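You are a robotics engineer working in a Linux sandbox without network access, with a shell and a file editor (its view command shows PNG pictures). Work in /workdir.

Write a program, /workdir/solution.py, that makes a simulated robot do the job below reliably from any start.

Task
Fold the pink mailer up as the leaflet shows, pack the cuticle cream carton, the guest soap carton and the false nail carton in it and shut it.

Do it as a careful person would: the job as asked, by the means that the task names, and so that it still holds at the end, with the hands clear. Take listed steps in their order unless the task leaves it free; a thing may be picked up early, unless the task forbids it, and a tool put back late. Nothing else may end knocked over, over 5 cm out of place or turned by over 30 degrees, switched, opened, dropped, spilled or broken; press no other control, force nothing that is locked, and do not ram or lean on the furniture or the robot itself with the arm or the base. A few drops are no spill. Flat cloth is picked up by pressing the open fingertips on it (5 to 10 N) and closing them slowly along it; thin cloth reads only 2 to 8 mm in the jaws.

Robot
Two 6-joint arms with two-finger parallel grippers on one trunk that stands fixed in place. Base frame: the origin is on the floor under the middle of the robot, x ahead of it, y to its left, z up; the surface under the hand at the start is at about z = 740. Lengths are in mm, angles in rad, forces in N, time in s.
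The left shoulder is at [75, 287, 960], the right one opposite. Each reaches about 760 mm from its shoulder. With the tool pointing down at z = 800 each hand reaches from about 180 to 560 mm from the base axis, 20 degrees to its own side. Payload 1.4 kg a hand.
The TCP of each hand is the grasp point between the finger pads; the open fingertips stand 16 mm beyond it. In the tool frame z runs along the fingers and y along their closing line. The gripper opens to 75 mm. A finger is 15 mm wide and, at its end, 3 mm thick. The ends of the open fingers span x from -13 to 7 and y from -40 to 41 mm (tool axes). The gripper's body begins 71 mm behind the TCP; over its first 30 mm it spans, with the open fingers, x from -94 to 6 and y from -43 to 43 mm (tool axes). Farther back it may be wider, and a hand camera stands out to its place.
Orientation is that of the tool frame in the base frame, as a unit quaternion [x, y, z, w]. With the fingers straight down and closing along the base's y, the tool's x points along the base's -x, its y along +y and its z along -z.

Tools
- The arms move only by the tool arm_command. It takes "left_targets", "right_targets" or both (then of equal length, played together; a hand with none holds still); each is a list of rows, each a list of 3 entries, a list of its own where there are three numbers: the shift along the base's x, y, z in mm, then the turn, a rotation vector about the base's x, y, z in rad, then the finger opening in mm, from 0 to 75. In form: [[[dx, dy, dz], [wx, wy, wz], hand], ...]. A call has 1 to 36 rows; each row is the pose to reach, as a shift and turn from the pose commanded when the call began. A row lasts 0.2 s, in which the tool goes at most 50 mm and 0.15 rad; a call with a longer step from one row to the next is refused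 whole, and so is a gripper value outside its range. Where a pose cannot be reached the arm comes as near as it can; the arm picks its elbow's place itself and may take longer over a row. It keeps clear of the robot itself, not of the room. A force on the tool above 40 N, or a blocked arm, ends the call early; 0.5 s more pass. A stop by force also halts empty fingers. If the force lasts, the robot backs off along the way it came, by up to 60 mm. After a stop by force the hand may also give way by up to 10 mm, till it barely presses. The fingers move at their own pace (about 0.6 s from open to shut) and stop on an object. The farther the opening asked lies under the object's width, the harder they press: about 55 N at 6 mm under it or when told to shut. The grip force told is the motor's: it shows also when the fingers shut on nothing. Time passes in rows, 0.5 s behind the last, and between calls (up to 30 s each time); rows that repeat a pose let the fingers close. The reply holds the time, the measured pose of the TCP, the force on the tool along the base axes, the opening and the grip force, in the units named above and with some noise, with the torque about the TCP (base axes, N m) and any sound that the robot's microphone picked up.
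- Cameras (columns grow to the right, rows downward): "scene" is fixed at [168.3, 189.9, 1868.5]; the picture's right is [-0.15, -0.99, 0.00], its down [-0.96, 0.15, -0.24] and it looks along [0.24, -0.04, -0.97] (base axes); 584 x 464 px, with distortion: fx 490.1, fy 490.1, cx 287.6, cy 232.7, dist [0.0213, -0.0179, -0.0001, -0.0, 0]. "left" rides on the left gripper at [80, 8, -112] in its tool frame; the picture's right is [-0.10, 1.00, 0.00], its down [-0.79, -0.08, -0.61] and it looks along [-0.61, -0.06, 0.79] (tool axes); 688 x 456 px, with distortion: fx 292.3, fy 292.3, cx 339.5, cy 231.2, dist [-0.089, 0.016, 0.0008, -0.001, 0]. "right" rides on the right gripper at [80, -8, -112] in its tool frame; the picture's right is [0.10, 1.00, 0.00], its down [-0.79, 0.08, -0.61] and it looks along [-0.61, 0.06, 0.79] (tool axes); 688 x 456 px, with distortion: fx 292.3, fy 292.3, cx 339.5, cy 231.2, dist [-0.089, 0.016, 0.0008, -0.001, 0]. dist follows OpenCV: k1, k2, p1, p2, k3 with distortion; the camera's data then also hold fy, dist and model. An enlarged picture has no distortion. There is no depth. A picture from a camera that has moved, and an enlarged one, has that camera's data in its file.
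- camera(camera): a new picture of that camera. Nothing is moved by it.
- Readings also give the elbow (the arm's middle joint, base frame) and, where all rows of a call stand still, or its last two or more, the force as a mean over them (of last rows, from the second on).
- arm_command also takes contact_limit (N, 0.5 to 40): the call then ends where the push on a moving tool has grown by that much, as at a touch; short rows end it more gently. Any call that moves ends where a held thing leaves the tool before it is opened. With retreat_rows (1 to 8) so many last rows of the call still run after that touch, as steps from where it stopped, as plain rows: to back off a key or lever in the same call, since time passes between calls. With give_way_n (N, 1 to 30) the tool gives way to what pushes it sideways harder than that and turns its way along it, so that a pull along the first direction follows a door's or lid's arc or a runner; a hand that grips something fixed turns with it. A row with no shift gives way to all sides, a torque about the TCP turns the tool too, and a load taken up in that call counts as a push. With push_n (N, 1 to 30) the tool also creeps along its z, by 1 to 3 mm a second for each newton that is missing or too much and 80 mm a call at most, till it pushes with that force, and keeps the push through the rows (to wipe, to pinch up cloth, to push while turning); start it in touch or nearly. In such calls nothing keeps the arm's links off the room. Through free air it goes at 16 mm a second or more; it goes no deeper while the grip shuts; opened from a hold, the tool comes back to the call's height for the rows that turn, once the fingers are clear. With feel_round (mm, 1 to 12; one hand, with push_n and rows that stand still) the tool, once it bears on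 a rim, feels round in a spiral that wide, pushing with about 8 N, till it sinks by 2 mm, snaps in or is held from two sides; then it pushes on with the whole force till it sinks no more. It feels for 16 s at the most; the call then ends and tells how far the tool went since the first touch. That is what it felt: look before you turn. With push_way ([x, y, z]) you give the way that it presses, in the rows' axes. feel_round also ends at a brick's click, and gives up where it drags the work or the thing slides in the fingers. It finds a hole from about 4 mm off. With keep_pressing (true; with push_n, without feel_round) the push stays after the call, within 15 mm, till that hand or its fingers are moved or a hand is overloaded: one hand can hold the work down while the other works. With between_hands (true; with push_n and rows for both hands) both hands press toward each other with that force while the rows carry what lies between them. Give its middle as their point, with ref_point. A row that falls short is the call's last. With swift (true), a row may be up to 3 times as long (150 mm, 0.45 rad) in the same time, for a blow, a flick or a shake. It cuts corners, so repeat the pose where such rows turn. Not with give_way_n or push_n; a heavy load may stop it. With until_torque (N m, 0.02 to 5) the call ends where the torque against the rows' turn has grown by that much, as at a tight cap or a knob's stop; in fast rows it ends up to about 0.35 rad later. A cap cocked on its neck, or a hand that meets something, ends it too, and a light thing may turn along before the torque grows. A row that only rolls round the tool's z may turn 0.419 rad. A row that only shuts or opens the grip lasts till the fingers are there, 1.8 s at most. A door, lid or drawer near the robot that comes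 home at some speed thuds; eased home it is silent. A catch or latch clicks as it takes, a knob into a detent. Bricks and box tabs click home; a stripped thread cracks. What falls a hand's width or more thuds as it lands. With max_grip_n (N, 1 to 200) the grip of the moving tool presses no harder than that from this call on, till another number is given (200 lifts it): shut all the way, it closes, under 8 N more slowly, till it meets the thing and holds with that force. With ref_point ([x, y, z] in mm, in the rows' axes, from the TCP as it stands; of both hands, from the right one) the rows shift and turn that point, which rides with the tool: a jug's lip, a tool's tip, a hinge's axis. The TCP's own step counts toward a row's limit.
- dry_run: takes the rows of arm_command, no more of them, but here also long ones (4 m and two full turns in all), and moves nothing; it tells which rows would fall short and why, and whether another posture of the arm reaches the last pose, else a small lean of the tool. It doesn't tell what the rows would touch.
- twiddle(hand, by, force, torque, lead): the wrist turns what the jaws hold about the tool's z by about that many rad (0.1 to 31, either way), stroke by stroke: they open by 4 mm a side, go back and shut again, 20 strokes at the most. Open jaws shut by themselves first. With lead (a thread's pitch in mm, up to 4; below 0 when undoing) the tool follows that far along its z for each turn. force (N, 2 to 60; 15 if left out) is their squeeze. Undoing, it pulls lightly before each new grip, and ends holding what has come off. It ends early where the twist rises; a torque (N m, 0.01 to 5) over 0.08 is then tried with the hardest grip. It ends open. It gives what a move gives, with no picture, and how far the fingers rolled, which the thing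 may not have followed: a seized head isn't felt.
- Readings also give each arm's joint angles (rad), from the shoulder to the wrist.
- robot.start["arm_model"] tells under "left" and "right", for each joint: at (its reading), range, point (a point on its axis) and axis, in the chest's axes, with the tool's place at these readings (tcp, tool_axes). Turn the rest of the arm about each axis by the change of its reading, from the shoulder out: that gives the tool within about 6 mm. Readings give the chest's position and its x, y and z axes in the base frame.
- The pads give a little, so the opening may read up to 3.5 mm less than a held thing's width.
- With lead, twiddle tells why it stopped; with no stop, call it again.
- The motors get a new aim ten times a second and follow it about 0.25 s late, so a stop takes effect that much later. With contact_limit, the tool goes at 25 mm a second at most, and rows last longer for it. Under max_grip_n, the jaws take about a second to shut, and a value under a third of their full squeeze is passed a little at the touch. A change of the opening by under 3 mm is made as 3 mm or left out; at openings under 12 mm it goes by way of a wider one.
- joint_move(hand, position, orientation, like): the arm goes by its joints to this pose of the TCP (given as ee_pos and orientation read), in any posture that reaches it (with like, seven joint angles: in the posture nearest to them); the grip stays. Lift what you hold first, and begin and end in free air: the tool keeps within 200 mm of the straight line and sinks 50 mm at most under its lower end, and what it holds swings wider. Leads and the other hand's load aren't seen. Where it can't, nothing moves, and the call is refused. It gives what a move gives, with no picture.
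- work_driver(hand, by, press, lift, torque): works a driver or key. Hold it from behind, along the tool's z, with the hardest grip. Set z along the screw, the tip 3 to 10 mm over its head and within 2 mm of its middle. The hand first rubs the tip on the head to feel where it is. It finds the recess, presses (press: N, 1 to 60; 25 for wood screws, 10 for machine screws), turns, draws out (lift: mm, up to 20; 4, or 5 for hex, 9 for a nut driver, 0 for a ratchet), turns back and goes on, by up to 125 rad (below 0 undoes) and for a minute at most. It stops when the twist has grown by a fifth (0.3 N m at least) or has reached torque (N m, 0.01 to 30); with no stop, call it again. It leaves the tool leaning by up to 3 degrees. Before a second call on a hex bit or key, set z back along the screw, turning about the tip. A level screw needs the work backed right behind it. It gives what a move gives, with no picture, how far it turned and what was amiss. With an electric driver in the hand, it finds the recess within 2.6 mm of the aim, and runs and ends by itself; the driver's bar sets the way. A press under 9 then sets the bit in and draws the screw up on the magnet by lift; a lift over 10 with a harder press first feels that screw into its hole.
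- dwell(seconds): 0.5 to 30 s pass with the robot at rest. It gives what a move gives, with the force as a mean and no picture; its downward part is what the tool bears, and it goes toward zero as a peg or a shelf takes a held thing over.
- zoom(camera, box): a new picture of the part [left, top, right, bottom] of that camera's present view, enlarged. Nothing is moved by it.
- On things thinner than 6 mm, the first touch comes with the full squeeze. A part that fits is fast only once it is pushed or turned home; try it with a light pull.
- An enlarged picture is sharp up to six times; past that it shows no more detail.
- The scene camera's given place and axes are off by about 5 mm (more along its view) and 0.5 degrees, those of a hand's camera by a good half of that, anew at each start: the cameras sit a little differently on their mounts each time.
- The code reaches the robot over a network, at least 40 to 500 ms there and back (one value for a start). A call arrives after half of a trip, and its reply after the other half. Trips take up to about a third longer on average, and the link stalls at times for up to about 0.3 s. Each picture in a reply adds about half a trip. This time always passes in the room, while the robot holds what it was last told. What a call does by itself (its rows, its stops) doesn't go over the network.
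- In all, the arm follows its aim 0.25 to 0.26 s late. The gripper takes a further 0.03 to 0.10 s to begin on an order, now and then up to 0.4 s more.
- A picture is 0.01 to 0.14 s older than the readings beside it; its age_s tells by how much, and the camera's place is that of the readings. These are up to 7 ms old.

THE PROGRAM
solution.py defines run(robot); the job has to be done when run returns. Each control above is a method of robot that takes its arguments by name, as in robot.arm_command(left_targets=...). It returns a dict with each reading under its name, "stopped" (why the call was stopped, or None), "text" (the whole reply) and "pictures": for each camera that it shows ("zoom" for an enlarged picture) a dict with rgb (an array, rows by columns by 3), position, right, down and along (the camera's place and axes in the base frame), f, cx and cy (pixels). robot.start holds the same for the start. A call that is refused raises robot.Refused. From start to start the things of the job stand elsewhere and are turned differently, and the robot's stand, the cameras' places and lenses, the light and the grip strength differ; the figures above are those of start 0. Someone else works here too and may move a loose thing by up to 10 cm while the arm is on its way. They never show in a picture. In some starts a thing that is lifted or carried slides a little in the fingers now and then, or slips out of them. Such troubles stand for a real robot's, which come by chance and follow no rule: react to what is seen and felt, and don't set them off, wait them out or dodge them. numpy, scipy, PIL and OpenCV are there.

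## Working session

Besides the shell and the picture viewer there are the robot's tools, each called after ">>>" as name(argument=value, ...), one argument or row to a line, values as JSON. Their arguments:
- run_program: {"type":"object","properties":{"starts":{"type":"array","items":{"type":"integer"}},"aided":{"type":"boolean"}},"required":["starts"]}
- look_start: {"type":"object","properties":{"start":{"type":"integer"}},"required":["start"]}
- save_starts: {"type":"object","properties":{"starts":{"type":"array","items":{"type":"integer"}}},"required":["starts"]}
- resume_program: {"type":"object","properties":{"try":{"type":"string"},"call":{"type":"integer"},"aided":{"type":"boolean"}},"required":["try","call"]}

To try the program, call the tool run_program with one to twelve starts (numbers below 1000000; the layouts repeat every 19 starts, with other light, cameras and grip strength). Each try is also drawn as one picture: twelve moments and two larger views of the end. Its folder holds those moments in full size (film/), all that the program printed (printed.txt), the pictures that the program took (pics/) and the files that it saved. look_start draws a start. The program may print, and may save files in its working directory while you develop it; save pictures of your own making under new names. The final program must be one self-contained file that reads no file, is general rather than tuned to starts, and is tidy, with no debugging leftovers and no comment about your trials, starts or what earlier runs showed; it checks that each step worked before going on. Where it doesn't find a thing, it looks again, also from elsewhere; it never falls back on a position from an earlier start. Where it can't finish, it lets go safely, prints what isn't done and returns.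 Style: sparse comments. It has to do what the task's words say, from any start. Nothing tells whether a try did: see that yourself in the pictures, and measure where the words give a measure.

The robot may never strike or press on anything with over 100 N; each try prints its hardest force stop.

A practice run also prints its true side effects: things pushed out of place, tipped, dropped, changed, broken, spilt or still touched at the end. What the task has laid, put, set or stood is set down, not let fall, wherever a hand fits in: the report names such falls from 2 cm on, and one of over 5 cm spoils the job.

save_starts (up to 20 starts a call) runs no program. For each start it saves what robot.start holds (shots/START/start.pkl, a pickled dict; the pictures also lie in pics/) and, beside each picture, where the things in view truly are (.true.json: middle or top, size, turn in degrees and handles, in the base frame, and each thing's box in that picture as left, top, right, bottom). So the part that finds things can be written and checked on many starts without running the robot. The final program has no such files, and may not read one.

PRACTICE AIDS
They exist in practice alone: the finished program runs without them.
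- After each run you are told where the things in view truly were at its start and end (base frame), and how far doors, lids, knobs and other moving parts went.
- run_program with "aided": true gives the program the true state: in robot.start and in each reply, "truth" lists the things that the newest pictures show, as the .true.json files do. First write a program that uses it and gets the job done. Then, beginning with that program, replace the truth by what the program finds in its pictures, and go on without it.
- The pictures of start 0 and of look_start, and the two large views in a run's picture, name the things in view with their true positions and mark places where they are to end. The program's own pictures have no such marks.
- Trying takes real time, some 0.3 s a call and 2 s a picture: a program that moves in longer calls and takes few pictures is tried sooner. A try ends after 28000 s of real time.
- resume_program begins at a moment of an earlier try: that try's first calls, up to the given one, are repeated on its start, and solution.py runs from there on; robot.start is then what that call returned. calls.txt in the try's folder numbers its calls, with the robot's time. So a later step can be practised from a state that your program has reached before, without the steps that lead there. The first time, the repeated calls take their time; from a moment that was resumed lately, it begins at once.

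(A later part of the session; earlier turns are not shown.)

>>> run_program(
  starts=[38,51,55,52,56,57,58,59,60,61,62,63],
  aided=true,
)

```text
start 38: the program ran to its end; ended at 1479 s after 950 calls; force stops 2, the hardest at 46 N; side effects: none; picture: runs/106_start38/film.png
truly, at the start (base frame, mm): pink mailer middle [381.0, 204.0, 741.0], turned -89.0 degrees; cuticle cream carton middle [433.0, -132.0, 753.0], turned 134.0 degrees; pink mailer top [385.0, 204.0, 743.0], turned -89.0 degrees; guest soap carton middle [389.0, -173.0, 752.0], turned 134.0 degrees; false nail carton middle [344.0, -216.0, 752.0], turned 134.0 degrees; pink mailer front wall middle [299.0, 202.0, 741.0], turned to 0.0 degrees (shut 90.0, open 0.0); gift tray middle [389.0, -173.0, 746.0], turned 134.0 degrees; pink mailer right front ear middle [301.0, 95.0, 741.0], turned to -0.0 degrees (shut 90.0, open 0.0); pink mailer right outer wall middle [383.0, 84.0, 741.0], turned to -0.0 degrees (shut 90.0, open 0.0); pink mailer back wall middle [464.0, 205.0, 741.0], turned to -0.0 degrees (shut 90.0, open 0.0); pink mailer left front ear middle [298.0, 310.0, 741.0], turned to -0.0 degrees (shut 90.0, open 0.0); pink mailer left outer wall middle [379.0, 324.0, 741.0], turned to -0.0 degrees (shut 90.0, open 0.0); pink mailer right wall top middle [383.0, 49.0, 741.0], turned to -0.0 degrees (shut 90.0, open 0.0); pink mailer right back ear middle [464.0, 97.0, 741.0], turned to 0.0 degrees (shut 90.0, open 0.0); pink mailer right inner wall middle [384.0, 15.0, 741.0], turned to -0.0 degrees (shut 90.0, open 0.0); pink mailer left back ear middle [461.0, 312.0, 741.0], turned to 0.0 degrees (shut 90.0, open 0.0)
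truly, at the end (base frame, mm): pink mailer middle [360.0, 139.0, 741.0], turned -100.0 degrees; cuticle cream carton middle [394.0, 141.0, 756.0], turned -90.0 degrees; pink mailer top [364.0, 138.0, 743.0], turned -100.0 degrees; guest soap carton middle [351.0, 136.0, 751.0], turned -99.0 degrees; false nail carton middle [353.0, 143.0, 768.0], turned -99.0 degrees; folded purple t-shirt middle [406.0, -512.0, 769.0], turned -89.0 degrees; folded purple t-shirt middle [412.0, -508.0, 749.0], turned -91.0 degrees; gift tray middle [389.0, -173.0, 746.0], turned 134.0 degrees; pink mailer left wall top middle [375.0, 223.0, 804.0], turned to 93.7 degrees (shut 90.0, open 0.0); pink mailer left outer wall middle [375.0, 226.0, 773.0], turned to 89.6 degrees (shut 90.0, open 0.0); pink mailer left inner wall middle [374.0, 219.0, 773.0], turned to 85.7 degrees (shut 90.0, open 0.0); pink mailer left lid wing middle [375.0, 214.0, 779.0], turned to 92.8 degrees (shut 90.0, open 0.0)
truly, parts that move: pink mailer front wall turns from 90 (shut) to 0 (open) degrees: 0 at the start, 0 to 162.7 on the way, 89.3 at the end; pink mailer right front ear turns from 90 (shut) to 0 (open) degrees: -0 at the start, -73 to 164.1 on the way, 89.4 at the end; pink mailer right outer wall turns from 90 (shut) to 0 (open) degrees: -0 at the start, -1.7 to 90.4 on the way, 89.6 at the end; pink mailer back wall turns from 90 (shut) to 0 (open) degrees: -0 at the start, -0.2 to 156.8 on the way, 91.1 at the end; pink mailer left front ear turns from 90 (shut) to 0 (open) degrees: -0 at the start, -73 to 161.8 on the way, 89.4 at the end; pink mailer left outer wall turns from 90 (shut) to 0 (open) degrees: -0 at the start, -0 to 90.4 on the way, 89.6 at the end; pink mailer right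 wall top turns from 90 (shut) to 0 (open) degrees: -0 at the start, -0.3 to 99.7 on the way, 94.7 at the end; pink mailer right back ear turns from 90 (shut) to 0 (open) degrees: 0 at the start, -51.7 to 169.3 on the way, 89.5 at the end
Trying again: the mailer cannot be made out.

start 51: the program ran to its end; ended at 1816 s after 1011 calls; force stops 0; side effects: none; picture: runs/106_start51/film.png
truly, at the start (base frame, mm): pink mailer middle [387.0, 356.0, 741.0], turned -20.0 degrees; cuticle cream carton middle [310.0, -102.0, 753.0], turned -99.0 degrees; pink mailer top [389.0, 360.0, 743.0], turned -20.0 degrees; guest soap carton middle [370.0, -112.0, 752.0], turned -99.0 degrees; false nail carton middle [431.0, -122.0, 752.0], turned -99.0 degrees; pink mailer left front ear middle [258.0, 317.0, 741.0], turned to -0.0 degrees (shut 90.0, open 0.0); pink mailer front wall middle [359.0, 279.0, 741.0], turned to 0.0 degrees (shut 90.0, open 0.0); gift tray middle [370.0, -112.0, 746.0], turned -99.0 degrees; pink mailer left outer wall middle [275.0, 397.0, 741.0], turned to -0.0 degrees (shut 90.0, open 0.0); pink mailer left wall top middle [242.0, 409.0, 741.0], turned to -0.0 degrees (shut 90.0, open 0.0); pink mailer left inner wall middle [210.0, 421.0, 741.0], turned to -0.0 degrees (shut 90.0, open 0.0); pink mailer right front ear middle [461.0, 243.0, 741.0], turned to -0.0 degrees (shut 90.0, open 0.0); pink mailer left back ear middle [314.0, 470.0, 741.0], turned to 0.0 degrees (shut 90.0, open 0.0); pink mailer back wall middle [416.0, 435.0, 741.0], turned to -0.0 degrees (shut 90.0, open 0.0); pink mailer right outer wall middle [500.0, 316.0, 741.0], turned to -0.0 degrees (shut 90.0, open 0.0); pink mailer right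 wall top middle [533.0, 304.0, 741.0], turned to -0.0 degrees (shut 90.0, open 0.0)
truly, at the end (base frame, mm): pink mailer middle [348.0, 144.0, 741.0], turned -98.0 degrees; cuticle cream carton middle [380.0, 147.0, 752.0], turned -92.0 degrees; pink mailer top [352.0, 144.0, 743.0], turned -98.0 degrees; guest soap carton middle [341.0, 142.0, 751.0], turned -98.0 degrees; false nail carton middle [342.0, 143.0, 768.0], turned -98.0 degrees; folded purple t-shirt middle [456.0, -412.0, 769.0], turned -89.0 degrees; folded purple t-shirt middle [462.0, -408.0, 749.0], turned -91.0 degrees; gift tray middle [370.0, -112.0, 746.0], turned -99.0 degrees; pink mailer left wall top middle [360.0, 229.0, 804.0], turned to 93.2 degrees (shut 90.0, open 0.0); pink mailer left outer wall middle [361.0, 232.0, 773.0], turned to 89.6 degrees (shut 90.0, open 0.0); pink mailer left inner wall middle [360.0, 225.0, 773.0], turned to 86.1 degrees (shut 90.0, open 0.0); pink mailer left lid wing middle [360.0, 218.0, 779.0], turned to 95.4 degrees (shut 90.0, open 0.0)
truly, parts that move: pink mailer left front ear turns from 90 (shut) to 0 (open) degrees: -0 at the start, -62.7 to 159.3 on the way, 89.4 at the end; pink mailer front wall turns from 90 (shut) to 0 (open) degrees: 0 at the start, 0 to 160.2 on the way, 89.2 at the end; pink mailer left outer wall turns from 90 (shut) to 0 (open) degrees: -0 at the start, -0.1 to 90.4 on the way, 89.6 at the end; pink mailer left wall top turns from 90 (shut) to 0 (open) degrees: -0 at the start, -0.3 to 99.4 on the way, 93.2 at the end; pink mailer left inner wall turns from 90 (shut) to 0 (open) degrees: -0 at the start, -0 to 110.7 on the way, 86.1 at the end; pink mailer right front ear turns from 90 (shut) to 0 (open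) degrees: -0 at the start, -62.7 to 164.6 on the way, 89.4 at the end; pink mailer left back ear turns from 90 (shut) to 0 (open) degrees: 0 at the start, -66.9 to 156.9 on the way, 89.5 at the end; pink mailer back wall turns from 90 (shut) to 0 (open) degrees: -0 at the start, -1 to 161.2 on the way, 91.1 at the end

start 55: the program ran to its end; ended at 1746 s after 1096 calls; force stops 0; side effects: none; picture: runs/106_start55/film.png
truly, at the start (base frame, mm): pink mailer middle [337.0, 390.0, 741.0], turned 131.0 degrees; cuticle cream carton middle [304.0, -43.0, 753.0], turned -104.0 degrees; pink mailer top [334.0, 387.0, 743.0], turned 131.0 degrees; guest soap carton middle [362.0, -58.0, 752.0], turned -104.0 degrees; false nail carton middle [422.0, -73.0, 752.0], turned -104.0 degrees; pink mailer back wall middle [273.0, 336.0, 741.0], turned to -0.0 degrees (shut 90.0, open 0.0); pink mailer front wall middle [399.0, 443.0, 741.0], turned to 0.0 degrees (shut 90.0, open 0.0); pink mailer left outer wall middle [415.0, 298.0, 741.0], turned to -0.0 degrees (shut 90.0, open 0.0); pink mailer left back ear middle [345.0, 255.0, 741.0], turned to 0.0 degrees (shut 90.0, open 0.0); gift tray middle [362.0, -58.0, 746.0], turned -104.0 degrees; pink mailer right back ear middle [205.0, 418.0, 741.0], turned to 0.0 degrees (shut 90.0, open 0.0); pink mailer right outer wall middle [259.0, 481.0, 741.0], turned to -0.0 degrees (shut 90.0, open 0.0); pink mailer lid middle [212.0, 283.0, 741.0], turned to -0.0 degrees (shut 90.0, open 0.0); pink mailer left front ear middle [469.0, 361.0, 741.0], turned to -0.0 degrees (shut 90.0, open 0.0); pink mailer left wall top middle [437.0, 272.0, 741.0], turned to -0.0 degrees (shut 90.0, open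 0.0); pink mailer right front ear middle [329.0, 524.0, 741.0], turned to -0.0 degrees (shut 90.0, open 0.0)
truly, at the end (base frame, mm): pink mailer middle [354.0, 203.0, 741.0], turned -99.0 degrees; cuticle cream carton middle [386.0, 198.0, 752.0], turned -99.0 degrees; pink mailer top [358.0, 202.0, 743.0], turned -99.0 degrees; guest soap carton middle [350.0, 202.0, 751.0], turned -99.0 degrees; false nail carton middle [348.0, 199.0, 768.0], turned -99.0 degrees; folded purple t-shirt middle [406.0, -412.0, 769.0], turned -89.0 degrees; folded purple t-shirt middle [412.0, -408.0, 749.0], turned -91.0 degrees; pink mailer left wall top middle [367.0, 287.0, 804.0], turned to 93.0 degrees (shut 90.0, open 0.0); pink mailer left outer wall middle [368.0, 290.0, 773.0], turned to 89.6 degrees (shut 90.0, open 0.0); pink mailer left inner wall middle [366.0, 283.0, 773.0], turned to 86.3 degrees (shut 90.0, open 0.0); pink mailer left lid wing middle [367.0, 277.0, 779.0], turned to 94.9 degrees (shut 90.0, open 0.0); gift tray middle [362.0, -58.0, 746.0], turned -104.0 degrees; pink mailer front wall middle [302.0, 211.0, 773.0], turned to 89.3 degrees (shut 90.0, open 0.0); pink mailer tuck flap middle [305.0, 210.0, 772.0], turned to 88.1 degrees (shut 90.0, open 0.0); pink mailer lid middle [354.0, 203.0, 802.0], turned to 91.4 degrees (shut 90.0, open 0.0)
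truly, parts that move: pink mailer back wall turns from 90 (shut) to 0 (open) degrees: -0 at the start, -0.4 to 156.5 on the way, 91.1 at the end; pink mailer front wall turns from 90 (shut) to 0 (open) degrees: 0 at the start, 0 to 158.6 on the way, 89.3 at the end; pink mailer left outer wall turns from 90 (shut) to 0 (open) degrees: -0 at the start, -0.1 to 90.4 on the way, 89.6 at the end; pink mailer left back ear turns from 90 (shut) to 0 (open) degrees: 0 at the start, -52.2 to 159.1 on the way, 89.5 at the end; pink mailer right back ear turns from 90 (shut) to 0 (open) degrees: 0 at the start, -52.2 to 165.7 on the way, 89.5 at the end; pink mailer right outer wall turns from 90 (shut) to 0 (open) degrees: -0 at the start, -1.1 to 90.4 on the way, 89.6 at the end; pink mailer lid turns from 90 (shut) to 0 (open) degrees: -0 at the start, -28.6 to 91.5 on the way, 91.4 at the end; pink mailer left front ear turns from 90 (shut) to 0 (open) degrees: -0 at the start, -54.4 to 163.9 on the way, 89.4 at the end

start 52: the program ran to its end; ended at 1367 s after 913 calls; force stops 0; side effects: none; picture: runs/106_start52/film.png
truly, at the start (base frame, mm): pink mailer middle [307.0, 283.0, 741.0], turned -99.0 degrees; cuticle cream carton middle [293.0, -170.0, 753.0], turned -46.0 degrees; pink mailer top [311.0, 282.0, 743.0], turned -99.0 degrees; guest soap carton middle [336.0, -128.0, 752.0], turned -46.0 degrees; false nail carton middle [381.0, -85.0, 752.0], turned -46.0 degrees; gift tray middle [336.0, -128.0, 746.0], turned -46.0 degrees; pink mailer right inner wall middle [277.0, 96.0, 741.0], turned to -0.0 degrees (shut 90.0, open 0.0); pink mailer back wall middle [390.0, 269.0, 741.0], turned to -0.0 degrees (shut 90.0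, open 0.0); pink mailer right back ear middle [370.0, 163.0, 741.0], turned to 0.0 degrees (shut 90.0, open 0.0); pink mailer right outer wall middle [288.0, 164.0, 741.0], turned to -0.0 degrees (shut 90.0, open 0.0); pink mailer right wall top middle [282.0, 130.0, 741.0], turned to -0.0 degrees (shut 90.0, open 0.0); pink mailer front wall middle [226.0, 296.0, 741.0], turned to 0.0 degrees (shut 90.0, open 0.0); pink mailer lid middle [470.0, 256.0, 741.0], turned to -0.0 degrees (shut 90.0, open 0.0); pink mailer right front ear middle [210.0, 190.0, 741.0], turned to -0.0 degrees (shut 90.0, open 0.0); pink mailer right lid wing middle [453.0, 157.0, 741.0], turned to 0.0 degrees (shut 90.0, open 0.0); pink mailer left back ear middle [405.0, 375.0, 741.0], turned to 0.0 degrees (shut 90.0, open 0.0)
truly, at the end (base frame, mm): pink mailer middle [355.0, 147.0, 741.0], turned -99.0 degrees; cuticle cream carton middle [390.0, 142.0, 752.0], turned -98.0 degrees; pink mailer top [359.0, 146.0, 743.0], turned -99.0 degrees; guest soap carton middle [350.0, 146.0, 751.0], turned -99.0 degrees; false nail carton middle [350.0, 145.0, 768.0], turned -100.0 degrees; folded purple t-shirt middle [356.0, -462.0, 769.0], turned -89.0 degrees; folded purple t-shirt middle [362.0, -458.0, 749.0], turned -91.0 degrees; gift tray middle [336.0, -128.0, 746.0], turned -46.0 degrees; pink mailer left wall top middle [368.0, 231.0, 804.0], turned to 93.6 degrees (shut 90.0, open 0.0); pink mailer left outer wall middle [369.0, 234.0, 773.0], turned to 89.6 degrees (shut 90.0, open 0.0); pink mailer left inner wall middle [368.0, 227.0, 773.0], turned to 85.8 degrees (shut 90.0, open 0.0); pink mailer left lid wing middle [369.0, 223.0, 779.0], turned to 89.0 degrees (shut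 90.0, open 0.0)
truly, parts that move: pink mailer right inner wall turns from 90 (shut) to 0 (open) degrees: -0 at the start, -0 to 108.9 on the way, 84.7 at the end; pink mailer back wall turns from 90 (shut) to 0 (open) degrees: -0 at the start, -0.1 to 157.6 on the way, 91.2 at the end; pink mailer right back ear turns from 90 (shut) to 0 (open) degrees: 0 at the start, -54.8 to 168.3 on the way, 89.5 at the end; pink mailer right outer wall turns from 90 (shut) to 0 (open) degrees: -0 at the start, -2 to 90.4 on the way, 89.6 at the end; pink mailer right wall top turns from 90 (shut) to 0 (open) degrees: -0 at the start, -2.8 to 99.5 on the way, 94.7 at the end; pink mailer front wall turns from 90 (shut) to 0 (open) degrees: 0 at the start, 0 to 158.9 on the way, 89.2 at the end; pink mailer lid turns from 90 (shut) to 0 (open) degrees: -0 at the start, -30.3 to 91.5 on the way, 91.4 at the end; pink mailer right front ear turns from 90 (shut) to 0 (open) degrees: -0 at the start, -55 to 164.7 on the way, 89.4 at the end

start 56: the program ran to its end; ended at 1580 s after 947 calls; force stops 0; side effects: none; picture: runs/106_start56/film.png
truly, at the start (base frame, mm): pink mailer middle [364.0, 193.0, 741.0], turned -61.0 degrees; cuticle cream carton middle [364.0, -79.0, 753.0], turned 92.0 degrees; pink mailer top [368.0, 195.0, 743.0], turned -61.0 degrees; guest soap carton middle [304.0, -81.0, 752.0], turned 92.0 degrees; false nail carton middle [242.0, -83.0, 752.0], turned 92.0 degrees; gift tray middle [304.0, -81.0, 746.0], turned 92.0 degrees; pink mailer back wall middle [437.0, 233.0, 741.0], turned to -0.0 degrees (shut 90.0, open 0.0); pink mailer front wall middle [292.0, 154.0, 741.0], turned to 0.0 degrees (shut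 90.0, open 0.0); pink mailer left outer wall middle [307.0, 299.0, 741.0], turned to -0.0 degrees (shut 90.0, open 0.0); pink mailer left back ear middle [385.0, 327.0, 741.0], turned to 0.0 degrees (shut 90.0, open 0.0); pink mailer right outer wall middle [422.0, 88.0, 741.0], turned to -0.0 degrees (shut 90.0, open 0.0); pink mailer right back ear middle [487.0, 138.0, 741.0], turned to 0.0 degrees (shut 90.0, open 0.0); pink mailer left front ear middle [241.0, 249.0, 741.0], turned to -0.0 degrees (shut 90.0, open 0.0); pink mailer right front ear middle [344.0, 60.0, 741.0], turned to -0.0 degrees (shut 90.0, open 0.0); pink mailer left wall top middle [290.0, 329.0, 741.0], turned to -0.0 degrees (shut 90.0, open 0.0); pink mailer lid middle [509.0, 272.0, 741.0], turned to -0.0 degrees (shut 90.0, open 0.0)
truly, at the end (base frame, mm): pink mailer middle [343.0, 149.0, 741.0], turned -99.0 degrees; cuticle cream carton middle [379.0, 145.0, 752.0], turned 82.0 degrees; pink mailer top [347.0, 148.0, 743.0], turned -99.0 degrees; guest soap carton middle [338.0, 149.0, 751.0], turned 81.0 degrees; false nail carton middle [336.0, 149.0, 768.0], turned 81.0 degrees; folded purple t-shirt middle [406.0, -412.0, 769.0], turned -89.0 degrees; folded purple t-shirt middle [412.0, -408.0, 749.0], turned -91.0 degrees; gift tray middle [304.0, -82.0, 746.0], turned 92.0 degrees; pink mailer left wall top middle [356.0, 233.0, 804.0], turned to 93.7 degrees (shut 90.0, open 0.0); pink mailer left outer wall middle [356.0, 236.0, 773.0], turned to 89.6 degrees (shut 90.0, open 0.0); pink mailer left inner wall middle [355.0, 229.0, 773.0], turned to 85.7 degrees (shut 90.0, open 0.0); pink mailer left lid wing middle [356.0, 224.0, 779.0], turned to 90.2 degrees (shut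 90.0, open 0.0)
truly, parts that move: pink mailer back wall turns from 90 (shut) to 0 (open) degrees: -0 at the start, -0.1 to 158.3 on the way, 91.1 at the end; pink mailer front wall turns from 90 (shut) to 0 (open) degrees: 0 at the start, 0 to 161.8 on the way, 89.3 at the end; pink mailer left outer wall turns from 90 (shut) to 0 (open) degrees: -0 at the start, -0 to 90.4 on the way, 89.6 at the end; pink mailer left back ear turns from 90 (shut) to 0 (open) degrees: 0 at the start, -58 to 158.3 on the way, 89.5 at the end; pink mailer right outer wall turns from 90 (shut) to 0 (open) degrees: -0 at the start, -2.1 to 90.4 on the way, 89.6 at the end; pink mailer right back ear turns from 90 (shut) to 0 (open) degrees: 0 at the start, -58 to 168.6 on the way, 89.5 at the end; pink mailer left front ear turns from 90 (shut) to 0 (open) degrees: -0 at the start, -67.5 to 161.5 on the way, 89.4 at the end; pink mailer right front ear turns from 90 (shut) to 0 (open) degrees: -0 at the start, -67.5 to 163.6 on the way, 89.4 at the end

start 57: the program ran to its end; ended at 1407 s after 891 calls; force stops 1, the hardest at 41 N; side effects: none; picture: runs/106_start57/film.png
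truly, at the start (base frame, mm): pink mailer middle [381.0, 204.0, 741.0], turned -89.0 degrees; cuticle cream carton middle [433.0, -132.0, 753.0], turned 134.0 degrees; pink mailer top [385.0, 204.0, 743.0], turned -89.0 degrees; guest soap carton middle [389.0, -173.0, 752.0], turned 134.0 degrees; false nail carton middle [344.0, -216.0, 752.0], turned 134.0 degrees; gift tray middle [389.0, -173.0, 746.0], turned 134.0 degrees; pink mailer front wall middle [299.0, 202.0, 741.0], turned to 0.0 degrees (shut 90.0, open 0.0); pink mailer right front ear middle [301.0, 95.0, 741.0], turned to -0.0 degrees (shut 90.0, open 0.0); pink mailer right outer wall middle [383.0, 84.0, 741.0], turned to -0.0 degrees (shut 90.0, open 0.0); pink mailer right wall top middle [383.0, 49.0, 741.0], turned to -0.0 degrees (shut 90.0, open 0.0); pink mailer left front ear middle [298.0, 310.0, 741.0], turned to -0.0 degrees (shut 90.0, open 0.0); pink mailer right inner wall middle [384.0, 15.0, 741.0], turned to -0.0 degrees (shut 90.0, open 0.0); pink mailer back wall middle [464.0, 205.0, 741.0], turned to -0.0 degrees (shut 90.0, open 0.0); pink mailer left outer wall middle [379.0, 324.0, 741.0], turned to -0.0 degrees (shut 90.0, open 0.0); pink mailer right back ear middle [464.0, 97.0, 741.0], turned to 0.0 degrees (shut 90.0, open 0.0); pink mailer left wall top middle [379.0, 358.0, 741.0], turned to -0.0 degrees (shut 90.0, open 0.0)
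truly, at the end (base frame, mm): pink mailer middle [351.0, 133.0, 741.0], turned -99.0 degrees; cuticle cream carton middle [386.0, 133.0, 752.0], turned 83.0 degrees; pink mailer top [355.0, 132.0, 743.0], turned -99.0 degrees; guest soap carton middle [346.0, 131.0, 751.0], turned -99.0 degrees; false nail carton middle [347.0, 135.0, 768.0], turned -99.0 degrees; folded purple t-shirt middle [406.0, -512.0, 769.0], turned -89.0 degrees; folded purple t-shirt middle [412.0, -508.0, 749.0], turned -91.0 degrees; gift tray middle [389.0, -173.0, 746.0], turned 134.0 degrees; pink mailer left wall top middle [364.0, 217.0, 804.0], turned to 93.6 degrees (shut 90.0, open 0.0); pink mailer left outer wall middle [365.0, 220.0, 773.0], turned to 89.6 degrees (shut 90.0, open 0.0)
truly, parts that move: pink mailer front wall turns from 90 (shut) to 0 (open) degrees: 0 at the start, 0 to 162.6 on the way, 89.2 at the end; pink mailer right front ear turns from 90 (shut) to 0 (open) degrees: -0 at the start, -72.8 to 163.6 on the way, 89.4 at the end; pink mailer right outer wall turns from 90 (shut) to 0 (open) degrees: -0 at the start, -3.2 to 90.4 on the way, 89.6 at the end; pink mailer right wall top turns from 90 (shut) to 0 (open) degrees: -0 at the start, -3.3 to 99.5 on the way, 94.7 at the end; pink mailer left front ear turns from 90 (shut) to 0 (open) degrees: -0 at the start, -72.8 to 167.2 on the way, 89.4 at the end; pink mailer right inner wall turns from 90 (shut) to 0 (open) degrees: -0 at the start, -0 to 110.1 on the way, 84.6 at the end; pink mailer back wall turns from 90 (shut) to 0 (open) degrees: -0 at the start, -0.1 to 157.1 on the way, 91.2 at the end; pink mailer left outer wall turns from 90 (shut) to 0 (open) degrees: -0 at the start, -0.1 to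 90.4 on the way, 89.6 at the end

start 58: the program ran to its end; ended at 1564 s after 921 calls; force stops 0; side effects: none; picture: runs/106_start58/film.png
truly, at the start (base frame, mm): pink mailer middle [401.0, 115.0, 741.0], turned -65.0 degrees; cuticle cream carton middle [411.0, -260.0, 753.0], turned 120.0 degrees; pink mailer top [405.0, 117.0, 743.0], turned -65.0 degrees; guest soap carton middle [359.0, -290.0, 752.0], turned 120.0 degrees; false nail carton middle [305.0, -320.0, 752.0], turned 120.0 degrees; pink mailer front wall middle [326.0, 81.0, 741.0], turned to 0.0 degrees (shut 90.0, open 0.0); gift tray middle [359.0, -290.0, 746.0], turned 120.0 degrees; pink mailer left front ear middle [282.0, 179.0, 741.0], turned to -0.0 degrees (shut 90.0, open 0.0); pink mailer right front ear middle [372.0, -17.0, 741.0], turned to -0.0 degrees (shut 90.0, open 0.0); pink mailer left outer wall middle [351.0, 224.0, 741.0], turned to -0.0 degrees (shut 90.0, open 0.0); pink mailer right outer wall middle [451.0, 6.0, 741.0], turned to -0.0 degrees (shut 90.0, open 0.0); pink mailer left wall top middle [336.0, 256.0, 741.0], turned to -0.0 degrees (shut 90.0, open 0.0); pink mailer right wall top middle [466.0, -25.0, 741.0], turned to -0.0 degrees (shut 90.0, open 0.0); pink mailer back wall middle [477.0, 150.0, 741.0], turned to -0.0 degrees (shut 90.0, open 0.0); pink mailer right inner wall middle [480.0, -56.0, 741.0], turned to -0.0 degrees (shut 90.0, open 0.0); pink mailer left inner wall middle [322.0, 287.0, 741.0], turned to -0.0 degrees (shut 90.0, open 0.0)
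truly, at the end (base frame, mm): pink mailer middle [346.0, 140.0, 741.0], turned -100.0 degrees; cuticle cream carton middle [382.0, 136.0, 752.0], turned -100.0 degrees; pink mailer top [350.0, 140.0, 743.0], turned -100.0 degrees; guest soap carton middle [341.0, 139.0, 751.0], turned -99.0 degrees; false nail carton middle [340.0, 138.0, 768.0], turned -100.0 degrees; gift tray middle [359.0, -289.0, 746.0], turned 120.0 degrees; folded purple t-shirt middle [456.0, -612.0, 769.0], turned -89.0 degrees; folded purple t-shirt middle [462.0, -608.0, 749.0], turned -91.0 degrees; pink mailer left wall top middle [360.0, 224.0, 804.0], turned to 93.4 degrees (shut 90.0, open 0.0); pink mailer left outer wall middle [361.0, 228.0, 773.0], turned to 89.6 degrees (shut 90.0, open 0.0); pink mailer left inner wall middle [360.0, 221.0, 773.0], turned to 85.9 degrees (shut 90.0, open 0.0)
truly, parts that move: pink mailer front wall turns from 90 (shut) to 0 (open) degrees: 0 at the start, 0 to 156.7 on the way, 89.3 at the end; pink mailer left front ear turns from 90 (shut) to 0 (open) degrees: -0 at the start, -49.2 to 169.4 on the way, 89.6 at the end; pink mailer right front ear turns from 90 (shut) to 0 (open) degrees: -0 at the start, -49.2 to 164.3 on the way, 89.4 at the end; pink mailer left outer wall turns from 90 (shut) to 0 (open) degrees: -0 at the start, -0.1 to 90.4 on the way, 89.6 at the end; pink mailer right outer wall turns from 90 (shut) to 0 (open) degrees: -0 at the start, -1.8 to 90.4 on the way, 89.6 at the end; pink mailer left wall top turns from 90 (shut) to 0 (open) degrees: -0 at the start, -0 to 99.3 on the way, 93.4 at the end; pink mailer right wall top turns from 90 (shut) to 0 (open) degrees: -0 at the start, -0.4 to 99.6 on the way,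 94.7 at the end; pink mailer back wall turns from 90 (shut) to 0 (open) degrees: -0 at the start, -0 to 161.5 on the way, 91.1 at the end

start 59: the program ran to its end; ended at 1405 s after 920 calls; force stops 1, the hardest at 41 N; side effects: none; picture: runs/106_start59/film.png
truly, at the start (base frame, mm): pink mailer middle [436.0, 195.0, 741.0], turned -128.0 degrees; cuticle cream carton middle [444.0, -216.0, 753.0], turned -91.0 degrees; pink mailer top [439.0, 192.0, 743.0], turned -128.0 degrees; guest soap carton middle [504.0, -217.0, 752.0], turned -91.0 degrees; false nail carton middle [566.0, -218.0, 752.0], turned -91.0 degrees; pink mailer right front ear middle [305.0, 161.0, 741.0], turned to -0.0 degrees (shut 90.0, open 0.0); pink mailer front wall middle [371.0, 246.0, 741.0], turned to 0.0 degrees (shut 90.0, open 0.0); pink mailer right outer wall middle [361.0, 101.0, 741.0], turned to -0.0 degrees (shut 90.0, open 0.0); pink mailer right wall top middle [339.0, 74.0, 741.0], turned to -0.0 degrees (shut 90.0, open 0.0); pink mailer right inner wall middle [318.0, 47.0, 741.0], turned to -0.0 degrees (shut 90.0, open 0.0); pink mailer right back ear middle [433.0, 60.0, 741.0], turned to 0.0 degrees (shut 90.0, open 0.0); pink mailer back wall middle [501.0, 143.0, 741.0], turned to -0.0 degrees (shut 90.0, open 0.0); pink mailer left front ear middle [439.0, 330.0, 741.0], turned to -0.0 degrees (shut 90.0, open 0.0); pink mailer left outer wall middle [510.0, 289.0, 741.0], turned to -0.0 degrees (shut 90.0, open 0.0); pink mailer left back ear middle [566.0, 228.0, 741.0], turned to 0.0 degrees (shut 90.0, open 0.0); pink mailer right lid wing middle [502.0, 14.0, 741.0], turned to 0.0 degrees (shut 90.0, open 0.0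)
truly, at the end (base frame, mm): pink mailer middle [353.0, 150.0, 741.0], turned -100.0 degrees; cuticle cream carton middle [385.0, 148.0, 752.0], turned -98.0 degrees; pink mailer top [357.0, 149.0, 743.0], turned -100.0 degrees; guest soap carton middle [346.0, 148.0, 751.0], turned -100.0 degrees; false nail carton middle [347.0, 146.0, 768.0], turned -100.0 degrees; folded purple t-shirt middle [506.0, -563.0, 769.0], turned -89.0 degrees; folded purple t-shirt middle [512.0, -558.0, 749.0], turned -91.0 degrees; gift tray middle [504.0, -217.0, 746.0], turned -91.0 degrees; pink mailer left wall top middle [367.0, 234.0, 804.0], turned to 93.5 degrees (shut 90.0, open 0.0); pink mailer left outer wall middle [368.0, 237.0, 773.0], turned to 89.6 degrees (shut 90.0, open 0.0); pink mailer left inner wall middle [367.0, 230.0, 773.0], turned to 85.8 degrees (shut 90.0, open 0.0); pink mailer left lid wing middle [368.0, 226.0, 779.0], turned to 89.0 degrees (shut 90.0, open 0.0)
truly, parts that move: pink mailer right front ear turns from 90 (shut) to 0 (open) degrees: -0 at the start, -60.9 to 164 on the way, 89.4 at the end; pink mailer front wall turns from 90 (shut) to 0 (open) degrees: 0 at the start, 0 to 160.1 on the way, 89.2 at the end; pink mailer right outer wall turns from 90 (shut) to 0 (open) degrees: -0 at the start, -0.7 to 90.4 on the way, 89.6 at the end; pink mailer right wall top turns from 90 (shut) to 0 (open) degrees: -0 at the start, -1.2 to 99.1 on the way, 94.7 at the end; pink mailer right inner wall turns from 90 (shut) to 0 (open) degrees: -0 at the start, -0.1 to 110.4 on the way, 84.7 at the end; pink mailer right back ear turns from 90 (shut) to 0 (open) degrees: 0 at the start, -52.6 to 169.6 on the way, 89.5 at the end; pink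 mailer back wall turns from 90 (shut) to 0 (open) degrees: -0 at the start, -0.1 to 156.6 on the way, 91.2 at the end; pink mailer left front ear turns from 90 (shut) to 0 (open) degrees: -0 at the start, -60.9 to 166.5 on the way, 89.4 at the end

start 60: the program ran to its end; ended at 1534 s after 915 calls; force stops 1, the hardest at 40 N; side effects: none; picture: runs/106_start60/film.png
truly, at the start (base frame, mm): pink mailer middle [420.0, 247.0, 741.0], turned -68.0 degrees; cuticle cream carton middle [464.0, -187.0, 753.0], turned -30.0 degrees; pink mailer top [424.0, 249.0, 743.0], turned -68.0 degrees; guest soap carton middle [494.0, -135.0, 752.0], turned -30.0 degrees; false nail carton middle [524.0, -81.0, 752.0], turned -30.0 degrees; pink mailer front wall middle [344.0, 216.0, 741.0], turned to 0.0 degrees (shut 90.0, open 0.0); pink mailer left front ear middle [304.0, 316.0, 741.0], turned to -0.0 degrees (shut 90.0, open 0.0); pink mailer left outer wall middle [375.0, 358.0, 741.0], turned to -0.0 degrees (shut 90.0, open 0.0); pink mailer right front ear middle [386.0, 117.0, 741.0], turned to -0.0 degrees (shut 90.0, open 0.0); pink mailer left wall top middle [361.0, 391.0, 741.0], turned to -0.0 degrees (shut 90.0, open 0.0); pink mailer back wall middle [497.0, 279.0, 741.0], turned to -0.0 degrees (shut 90.0, open 0.0); folded purple t-shirt middle [506.0, -463.0, 769.0], turned -89.0 degrees; pink mailer right outer wall middle [466.0, 136.0, 741.0], turned to -0.0 degrees (shut 90.0, open 0.0); pink mailer left back ear middle [455.0, 378.0, 741.0], turned to 0.0 degrees (shut 90.0, open 0.0); pink mailer left inner wall middle [348.0, 422.0, 741.0], turned to -0.0 degrees (shut 90.0, open 0.0); folded purple t-shirt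 middle [512.0, -458.0, 749.0], turned -91.0 degrees
truly, at the end (base frame, mm): pink mailer middle [357.0, 242.0, 741.0], turned -74.0 degrees; cuticle cream carton middle [464.0, -187.0, 753.0], turned -30.0 degrees; pink mailer top [360.0, 243.0, 743.0], turned -74.0 degrees; guest soap carton middle [494.0, -135.0, 752.0], turned -30.0 degrees; false nail carton middle [524.0, -81.0, 752.0], turned -30.0 degrees; folded purple t-shirt middle [506.0, -463.0, 769.0], turned -89.0 degrees; folded purple t-shirt middle [512.0, -458.0, 749.0], turned -91.0 degrees; pink mailer left lid wing middle [380.0, 353.0, 854.0], turned to 1.2 degrees (shut 90.0, open 0.0); pink mailer left wall top middle [333.0, 324.0, 804.0], turned to 93.0 degrees (shut 90.0, open 0.0); pink mailer left outer wall middle [332.0, 327.0, 773.0], turned to 89.6 degrees (shut 90.0, open 0.0); pink mailer left front ear middle [305.0, 316.0, 772.0], turned to 89.4 degrees (shut 90.0, open 0.0); pink mailer left inner wall middle [334.0, 320.0, 773.0], turned to 86.3 degrees (shut 90.0, open 0.0); gift tray middle [494.0, -135.0, 746.0], turned -30.0 degrees; pink mailer tuck flap middle [410.0, 257.0, 932.0], turned to -0.0 degrees (shut 90.0, open 0.0); pink mailer lid middle [408.0, 256.0, 854.0], turned to -1.3 degrees (shut 90.0, open 0.0); pink mailer front wall middle [306.0, 228.0, 773.0], turned to 89.0 degrees (shut 90.0, open 0.0)
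truly, parts that move: pink mailer front wall turns from 90 (shut) to 0 (open) degrees: 0 at the start, 0 to 158.7 on the way, 89 at the end; pink mailer left front ear turns from 90 (shut) to 0 (open) degrees: -0 at the start, -56.5 to 166.7 on the way, 89.4 at the end; pink mailer left outer wall turns from 90 (shut) to 0 (open) degrees: -0 at the start, -0.1 to 90.6 on the way, 89.6 at the end; pink mailer right front ear turns from 90 (shut) to 0 (open) degrees: -0 at the start, -56.5 to 165 on the way, 90 at the end; pink mailer left wall top turns from 90 (shut) to 0 (open) degrees: -0 at the start, -0.8 to 99.1 on the way, 93 at the end; pink mailer back wall turns from 90 (shut) to 0 (open) degrees: -0 at the start, -0.3 to 161.5 on the way, 89.6 at the end; pink mailer right outer wall turns from 90 (shut) to 0 (open) degrees: -0 at the start, -2.6 to 90.5 on the way, 51.9 at the end; pink mailer left back ear turns from 90 (shut) to 0 (open) degrees: 0 at the start, -68 to 159.9 on the way, 89.4 at the end
Trying again: stopped in row 16 (left hand): the force on the tool passed its limit at 40 N (the readings are from after the stop); the commanded pose is now the measured one.
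Stopped: lock side has failed six times. Not done: folding the right side; packing the cuticle cream carton; packing the guest soap carton; packing the false nail carton; folding the wings and shutting the lid.

start 61: the program ran to its end; ended at 1861 s after 950 calls; force stops 0; side effects: none; picture: runs/106_start61/film.png
truly, at the start (base frame, mm): pink mailer middle [378.0, 148.0, 741.0], turned -47.0 degrees; cuticle cream carton middle [421.0, -310.0, 753.0], turned -9.0 degrees; pink mailer top [381.0, 151.0, 743.0], turned -47.0 degrees; guest soap carton middle [430.0, -250.0, 752.0], turned -9.0 degrees; false nail carton middle [440.0, -189.0, 752.0], turned -9.0 degrees; pink mailer front wall middle [317.0, 92.0, 741.0], turned to 0.0 degrees (shut 90.0, open 0.0); gift tray middle [430.0, -250.0, 746.0], turned -9.0 degrees; pink mailer left front ear middle [245.0, 172.0, 741.0], turned to -0.0 degrees (shut 90.0, open 0.0); pink mailer right front ear middle [390.0, 14.0, 741.0], turned to -0.0 degrees (shut 90.0, open 0.0); pink mailer left outer wall middle [296.0, 236.0, 741.0], turned to -0.0 degrees (shut 90.0, open 0.0); pink mailer right outer wall middle [459.0, 60.0, 741.0], turned to -0.0 degrees (shut 90.0, open 0.0); pink mailer back wall middle [439.0, 204.0, 741.0], turned to -0.0 degrees (shut 90.0, open 0.0); pink mailer left wall top middle [273.0, 262.0, 741.0], turned to -0.0 degrees (shut 90.0, open 0.0); pink mailer right wall top middle [482.0, 34.0, 741.0], turned to -0.0 degrees (shut 90.0, open 0.0); pink mailer left back ear middle [365.0, 282.0, 741.0], turned to 0.0 degrees (shut 90.0, open 0.0); pink mailer right back ear middle [510.0, 124.0, 741.0], turned to 0.0 degrees (shut 90.0, open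 0.0)
truly, at the end (base frame, mm): pink mailer middle [357.0, 142.0, 741.0], turned -99.0 degrees; cuticle cream carton middle [392.0, 145.0, 752.0], turned 85.0 degrees; pink mailer top [361.0, 141.0, 743.0], turned -99.0 degrees; guest soap carton middle [352.0, 140.0, 751.0], turned 81.0 degrees; false nail carton middle [349.0, 140.0, 768.0], turned 81.0 degrees; folded purple t-shirt middle [406.0, -562.0, 769.0], turned -89.0 degrees; folded purple t-shirt middle [412.0, -558.0, 749.0], turned -91.0 degrees; gift tray middle [431.0, -250.0, 746.0], turned -9.0 degrees; pink mailer left wall top middle [370.0, 226.0, 804.0], turned to 93.6 degrees (shut 90.0, open 0.0); pink mailer left outer wall middle [371.0, 229.0, 773.0], turned to 89.6 degrees (shut 90.0, open 0.0); pink mailer left inner wall middle [370.0, 222.0, 773.0], turned to 85.7 degrees (shut 90.0, open 0.0); pink mailer left lid wing middle [371.0, 218.0, 779.0], turned to 89.2 degrees (shut 90.0, open 0.0)
truly, parts that move: pink mailer front wall turns from 90 (shut) to 0 (open) degrees: 0 at the start, 0 to 161 on the way, 89.3 at the end; pink mailer left front ear turns from 90 (shut) to 0 (open) degrees: -0 at the start, -67.7 to 160.5 on the way, 89.4 at the end; pink mailer right front ear turns from 90 (shut) to 0 (open) degrees: -0 at the start, -67.7 to 165.3 on the way, 89.4 at the end; pink mailer left outer wall turns from 90 (shut) to 0 (open) degrees: -0 at the start, -0.1 to 90.4 on the way, 89.6 at the end; pink mailer right outer wall turns from 90 (shut) to 0 (open) degrees: -0 at the start, -1.4 to 90.4 on the way, 89.6 at the end; pink mailer back wall turns from 90 (shut) to 0 (open) degrees: -0 at the start, -0.1 to 163.1 on the way, 91.1 at the end; pink mailer left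 wall top turns from 90 (shut) to 0 (open) degrees: -0 at the start, -4.3 to 99.3 on the way, 93.6 at the end; pink mailer right wall top turns from 90 (shut) to 0 (open) degrees: -0 at the start, -4 to 99.5 on the way, 94.6 at the end

start 62: the program ran to its end; ended at 1460 s after 953 calls; force stops 0; side effects: none; picture: runs/106_start62/film.png
truly, at the start (base frame, mm): pink mailer middle [423.0, 272.0, 741.0], turned -80.0 degrees; cuticle cream carton middle [436.0, -146.0, 753.0], turned -80.0 degrees; pink mailer top [427.0, 273.0, 743.0], turned -80.0 degrees; guest soap carton middle [495.0, -135.0, 752.0], turned -80.0 degrees; false nail carton middle [556.0, -124.0, 752.0], turned -80.0 degrees; pink mailer front wall middle [342.0, 258.0, 741.0], turned to 0.0 degrees (shut 90.0, open 0.0); pink mailer right front ear middle [362.0, 152.0, 741.0], turned to -0.0 degrees (shut 90.0, open 0.0); pink mailer right outer wall middle [444.0, 154.0, 741.0], turned to -0.0 degrees (shut 90.0, open 0.0); pink mailer left front ear middle [324.0, 364.0, 741.0], turned to -0.0 degrees (shut 90.0, open 0.0); pink mailer right wall top middle [450.0, 119.0, 741.0], turned to -0.0 degrees (shut 90.0, open 0.0); folded purple t-shirt middle [456.0, -462.0, 769.0], turned -89.0 degrees; pink mailer right inner wall middle [456.0, 86.0, 741.0], turned to -0.0 degrees (shut 90.0, open 0.0); folded purple t-shirt middle [462.0, -458.0, 749.0], turned -91.0 degrees; pink mailer back wall middle [505.0, 286.0, 741.0], turned to -0.0 degrees (shut 90.0, open 0.0); pink mailer left outer wall middle [402.0, 390.0, 741.0], turned to -0.0 degrees (shut 90.0, open 0.0); pink mailer right back ear middle [522.0, 180.0, 741.0], turned to 0.0 degrees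 (shut 90.0, open 0.0)
truly, at the end (base frame, mm): pink mailer middle [352.0, 137.0, 741.0], turned -99.0 degrees; cuticle cream carton middle [388.0, 136.0, 752.0], turned -98.0 degrees; pink mailer top [356.0, 137.0, 743.0], turned -99.0 degrees; guest soap carton middle [347.0, 133.0, 751.0], turned -99.0 degrees; false nail carton middle [347.0, 132.0, 768.0], turned -99.0 degrees; folded purple t-shirt middle [456.0, -462.0, 769.0], turned -89.0 degrees; folded purple t-shirt middle [462.0, -458.0, 749.0], turned -91.0 degrees; gift tray middle [495.0, -135.0, 746.0], turned -80.0 degrees; pink mailer left wall top middle [365.0, 222.0, 804.0], turned to 93.0 degrees (shut 90.0, open 0.0); pink mailer left outer wall middle [366.0, 225.0, 773.0], turned to 89.6 degrees (shut 90.0, open 0.0); pink mailer left inner wall middle [365.0, 218.0, 773.0], turned to 86.3 degrees (shut 90.0, open 0.0); pink mailer left lid wing middle [365.0, 212.0, 779.0], turned to 93.6 degrees (shut 90.0, open 0.0)
truly, parts that move: pink mailer front wall turns from 90 (shut) to 0 (open) degrees: 0 at the start, 0 to 157.5 on the way, 89.3 at the end; pink mailer right front ear turns from 90 (shut) to 0 (open) degrees: -0 at the start, -49.5 to 163.8 on the way, 89.4 at the end; pink mailer right outer wall turns from 90 (shut) to 0 (open) degrees: -0 at the start, -1.9 to 90.4 on the way, 89.6 at the end; pink mailer left front ear turns from 90 (shut) to 0 (open) degrees: -0 at the start, -49.5 to 170.3 on the way, 89.5 at the end; pink mailer right wall top turns from 90 (shut) to 0 (open) degrees: -0 at the start, -3.9 to 98.9 on the way, 94.7 at the end; pink mailer right inner wall turns from 90 (shut) to 0 (open) degrees: -0 at the start, -0 to 110.2 on the way, 84.6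 at the end; pink mailer back wall turns from 90 (shut) to 0 (open) degrees: -0 at the start, -0.6 to 156.2 on the way, 91.1 at the end; pink mailer left outer wall turns from 90 (shut) to 0 (open) degrees: -0 at the start, -0.1 to 90.4 on the way, 89.6 at the end

start 63: the program ran to its end; ended at 1535 s after 1030 calls; force stops 0; side effects: none; picture: runs/106_start63/film.png
truly, at the start (base frame, mm): pink mailer middle [379.0, 259.0, 741.0], turned -62.0 degrees; cuticle cream carton middle [352.0, -106.0, 753.0], turned -114.0 degrees; pink mailer top [382.0, 260.0, 743.0], turned -62.0 degrees; guest soap carton middle [407.0, -130.0, 752.0], turned -114.0 degrees; false nail carton middle [463.0, -155.0, 752.0], turned -114.0 degrees; folded purple t-shirt middle [406.0, -462.0, 769.0], turned -89.0 degrees; pink mailer front wall middle [306.0, 219.0, 741.0], turned to 0.0 degrees (shut 90.0, open 0.0); folded purple t-shirt middle [412.0, -458.0, 749.0], turned -91.0 degrees; pink mailer right front ear middle [358.0, 125.0, 741.0], turned to -0.0 degrees (shut 90.0, open 0.0); pink mailer right outer wall middle [436.0, 153.0, 741.0], turned to -0.0 degrees (shut 90.0, open 0.0); pink mailer left front ear middle [256.0, 314.0, 741.0], turned to -0.0 degrees (shut 90.0, open 0.0); pink mailer right wall top middle [452.0, 122.0, 741.0], turned to -0.0 degrees (shut 90.0, open 0.0); pink mailer right inner wall middle [468.0, 92.0, 741.0], turned to -0.0 degrees (shut 90.0, open 0.0); pink mailer left outer wall middle [321.0, 364.0, 741.0], turned to -0.0 degrees (shut 90.0, open 0.0); pink mailer back wall middle [452.0, 298.0, 741.0], turned to -0.0 degrees (shut 90.0, open 0.0); pink mailer right back ear middle [501.0,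 203.0, 741.0], turned to 0.0 degrees (shut 90.0, open 0.0)
truly, at the end (base frame, mm): pink mailer middle [354.0, 144.0, 741.0], turned -99.0 degrees; cuticle cream carton middle [386.0, 143.0, 752.0], turned -96.0 degrees; pink mailer top [357.0, 143.0, 743.0], turned -99.0 degrees; guest soap carton middle [346.0, 144.0, 751.0], turned -99.0 degrees; false nail carton middle [349.0, 144.0, 768.0], turned -99.0 degrees; folded purple t-shirt middle [406.0, -462.0, 769.0], turned -89.0 degrees; folded purple t-shirt middle [412.0, -458.0, 749.0], turned -91.0 degrees; gift tray middle [407.0, -130.0, 746.0], turned -114.0 degrees; pink mailer left wall top middle [366.0, 228.0, 804.0], turned to 93.7 degrees (shut 90.0, open 0.0); pink mailer left outer wall middle [367.0, 231.0, 773.0], turned to 89.6 degrees (shut 90.0, open 0.0); pink mailer left inner wall middle [366.0, 224.0, 773.0], turned to 85.7 degrees (shut 90.0, open 0.0); pink mailer left lid wing middle [366.0, 218.0, 779.0], turned to 95.0 degrees (shut 90.0, open 0.0)
truly, parts that move: pink mailer front wall turns from 90 (shut) to 0 (open) degrees: 0 at the start, 0 to 156.4 on the way, 89.2 at the end; pink mailer right front ear turns from 90 (shut) to 0 (open) degrees: -0 at the start, -45.6 to 165 on the way, 89.4 at the end; pink mailer right outer wall turns from 90 (shut) to 0 (open) degrees: -0 at the start, -1.9 to 90.4 on the way, 89.6 at the end; pink mailer left front ear turns from 90 (shut) to 0 (open) degrees: -0 at the start, -45.6 to 159.5 on the way, 89.4 at the end; pink mailer right wall top turns from 90 (shut) to 0 (open) degrees: -0 at the start, -3.4 to 99.3 on the way, 94.7 at the end; pink mailer right inner wall turns from 90 (shut) to 0 (open) degrees: -0 at the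 start, -0 to 109.1 on the way, 84.6 at the end; pink mailer left outer wall turns from 90 (shut) to 0 (open) degrees: -0 at the start, -0 to 90.4 on the way, 89.6 at the end; pink mailer back wall turns from 90 (shut) to 0 (open) degrees: -0 at the start, -0 to 156 on the way, 91.1 at the end
Trying again: the right hand finds nothing to press on.
```

```bash
cd /workdir; W=150 python3 dev/sum.py 106 | grep -v 'held thing left'
```

```text
106_start38 t=1479 shut lid=92 flap=88 wingL=93 wingR=89 innerL=86 innerR=85 g(33,8,16)t90 o(-8,-5,11) p(-8,3,28) right_frontx1 right_backx1 pack_0x2 REJ 3 clicks 2
     [301] overbend<force_front stopped in row 2 (left hand): the force on the tool passed its limit a
     [496] seat_side<lock_side stopped in row 6 (left hand): the force on the tool passed its limit a
     [701] PRINT Trying again: the mailer cannot be made out.
106_start51 t=1816 shut lid=91 flap=88 wingL=95 wingR=89 innerL=86 innerR=85 g(31,7,12) o(-7,-3,11) p(-6,-2,28) right_frontx1 right_backx1 REJ 1 clicks 2
106_start52 t=1366 shut lid=91 flap=88 wingL=89 wingR=89 innerL=86 innerR=85 g(35,1,12) o(-5,-2,11) p(-5,-3,28) right_frontx1 right_backx1 REJ 1 clicks 2
106_start55 t=1746 shut lid=91 flap=88 wingL=95 wingR=89 innerL=86 innerR=85 g(32,0,12) o(-4,-2,11) p(-5,-5,28) right_frontx1 right_backx1 peel_side_-1x2 raise_side_-1x2 lock_side_-1x2 REJ 0 clicks 2
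106_start56 t=1580 shut lid=91 flap=88 wingL=90 wingR=89 innerL=86 innerR=85 g(36,2,12) o(-5,-1,11) p(-7,-1,28) peel_frontx2 right_frontx1 right_backx1 REJ 2 clicks 2
106_start57 t=1406 shut lid=91 flap=88 wingL=91 wingR=89 innerL=86 innerR=85 g(35,5,12) o(-5,-3,11) p(-4,1,28) peel_frontx2 right_backx1 REJ 0 clicks 2
     [289] overbend<force_front stopped in row 2 (left hand): the force on the tool passed its limit a
106_start58 t=1564 shut lid=91 flap=88 wingL=90 wingR=89 innerL=86 innerR=85 g(36,2,12) o(-5,-2,11) p(-6,-3,28) right_backx1 REJ 0 clicks 2
106_start59 t=1405 shut lid=92 flap=88 wingL=89 wingR=89 innerL=86 innerR=85 g(32,4,12) o(-7,-3,11) p(-5,-5,28) right_backx1 REJ 0 clicks 2
     [277] overbend<force_front stopped in row 2 (left hand): the force on the tool passed its limit a
106_start60 t=1534 lock_side_-1 lid=-0 flap=-0 wingL=1 wingR=0 innerL=86 innerR=72 peel_frontx3 right_backx1 peel_side_-1x2 raise_side_-1x2 lock_side_-1x7 REJ 0 clicks 1
     [167] peel<peel_front stopped in row 16 (left hand): the force on the tool passed its limit 
     [167] PRINT Trying again: stopped in row 16 (left hand): the force on the tool passed its limit at 40 N 
     [910] PRINT Stopped: lock side has failed six times. Not done: folding the right side; packing the cuticle cream carton; packing the guest soap carton
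106_start61 t=1861 shut lid=91 flap=88 wingL=89 wingR=89 innerL=86 innerR=85 g(34,8,12) o(-5,-3,11) p(-8,-3,28) peel_frontx2 right_frontx1 right_backx1 REJ 0 clicks 2
106_start62 t=1460 shut lid=91 flap=88 wingL=94 wingR=89 innerL=86 innerR=85 g(36,5,12) o(-4,-5,11) p(-4,-6,28) right_backx1 peel_side_-1x2 raise_side_-1x2 REJ 0 clicks 2
106_start63 t=1535 shut lid=91 flap=88 wingL=95 wingR=89 innerL=86 innerR=85 g(32,4,12) o(-8,-1,11) p(-5,-1,28) tip_floorx2 right_frontx1 right_backx1 peel_side_-1x2 raise_side_-1x2 REJ 0 clicks 2
     [237] PRINT Trying again: the right hand finds nothing to press on.
     [979] go<survey left hand out of reach: row 25 (row 25: the arm would meet the other arm; short by 2.0 mm and 0.052 rad)
```

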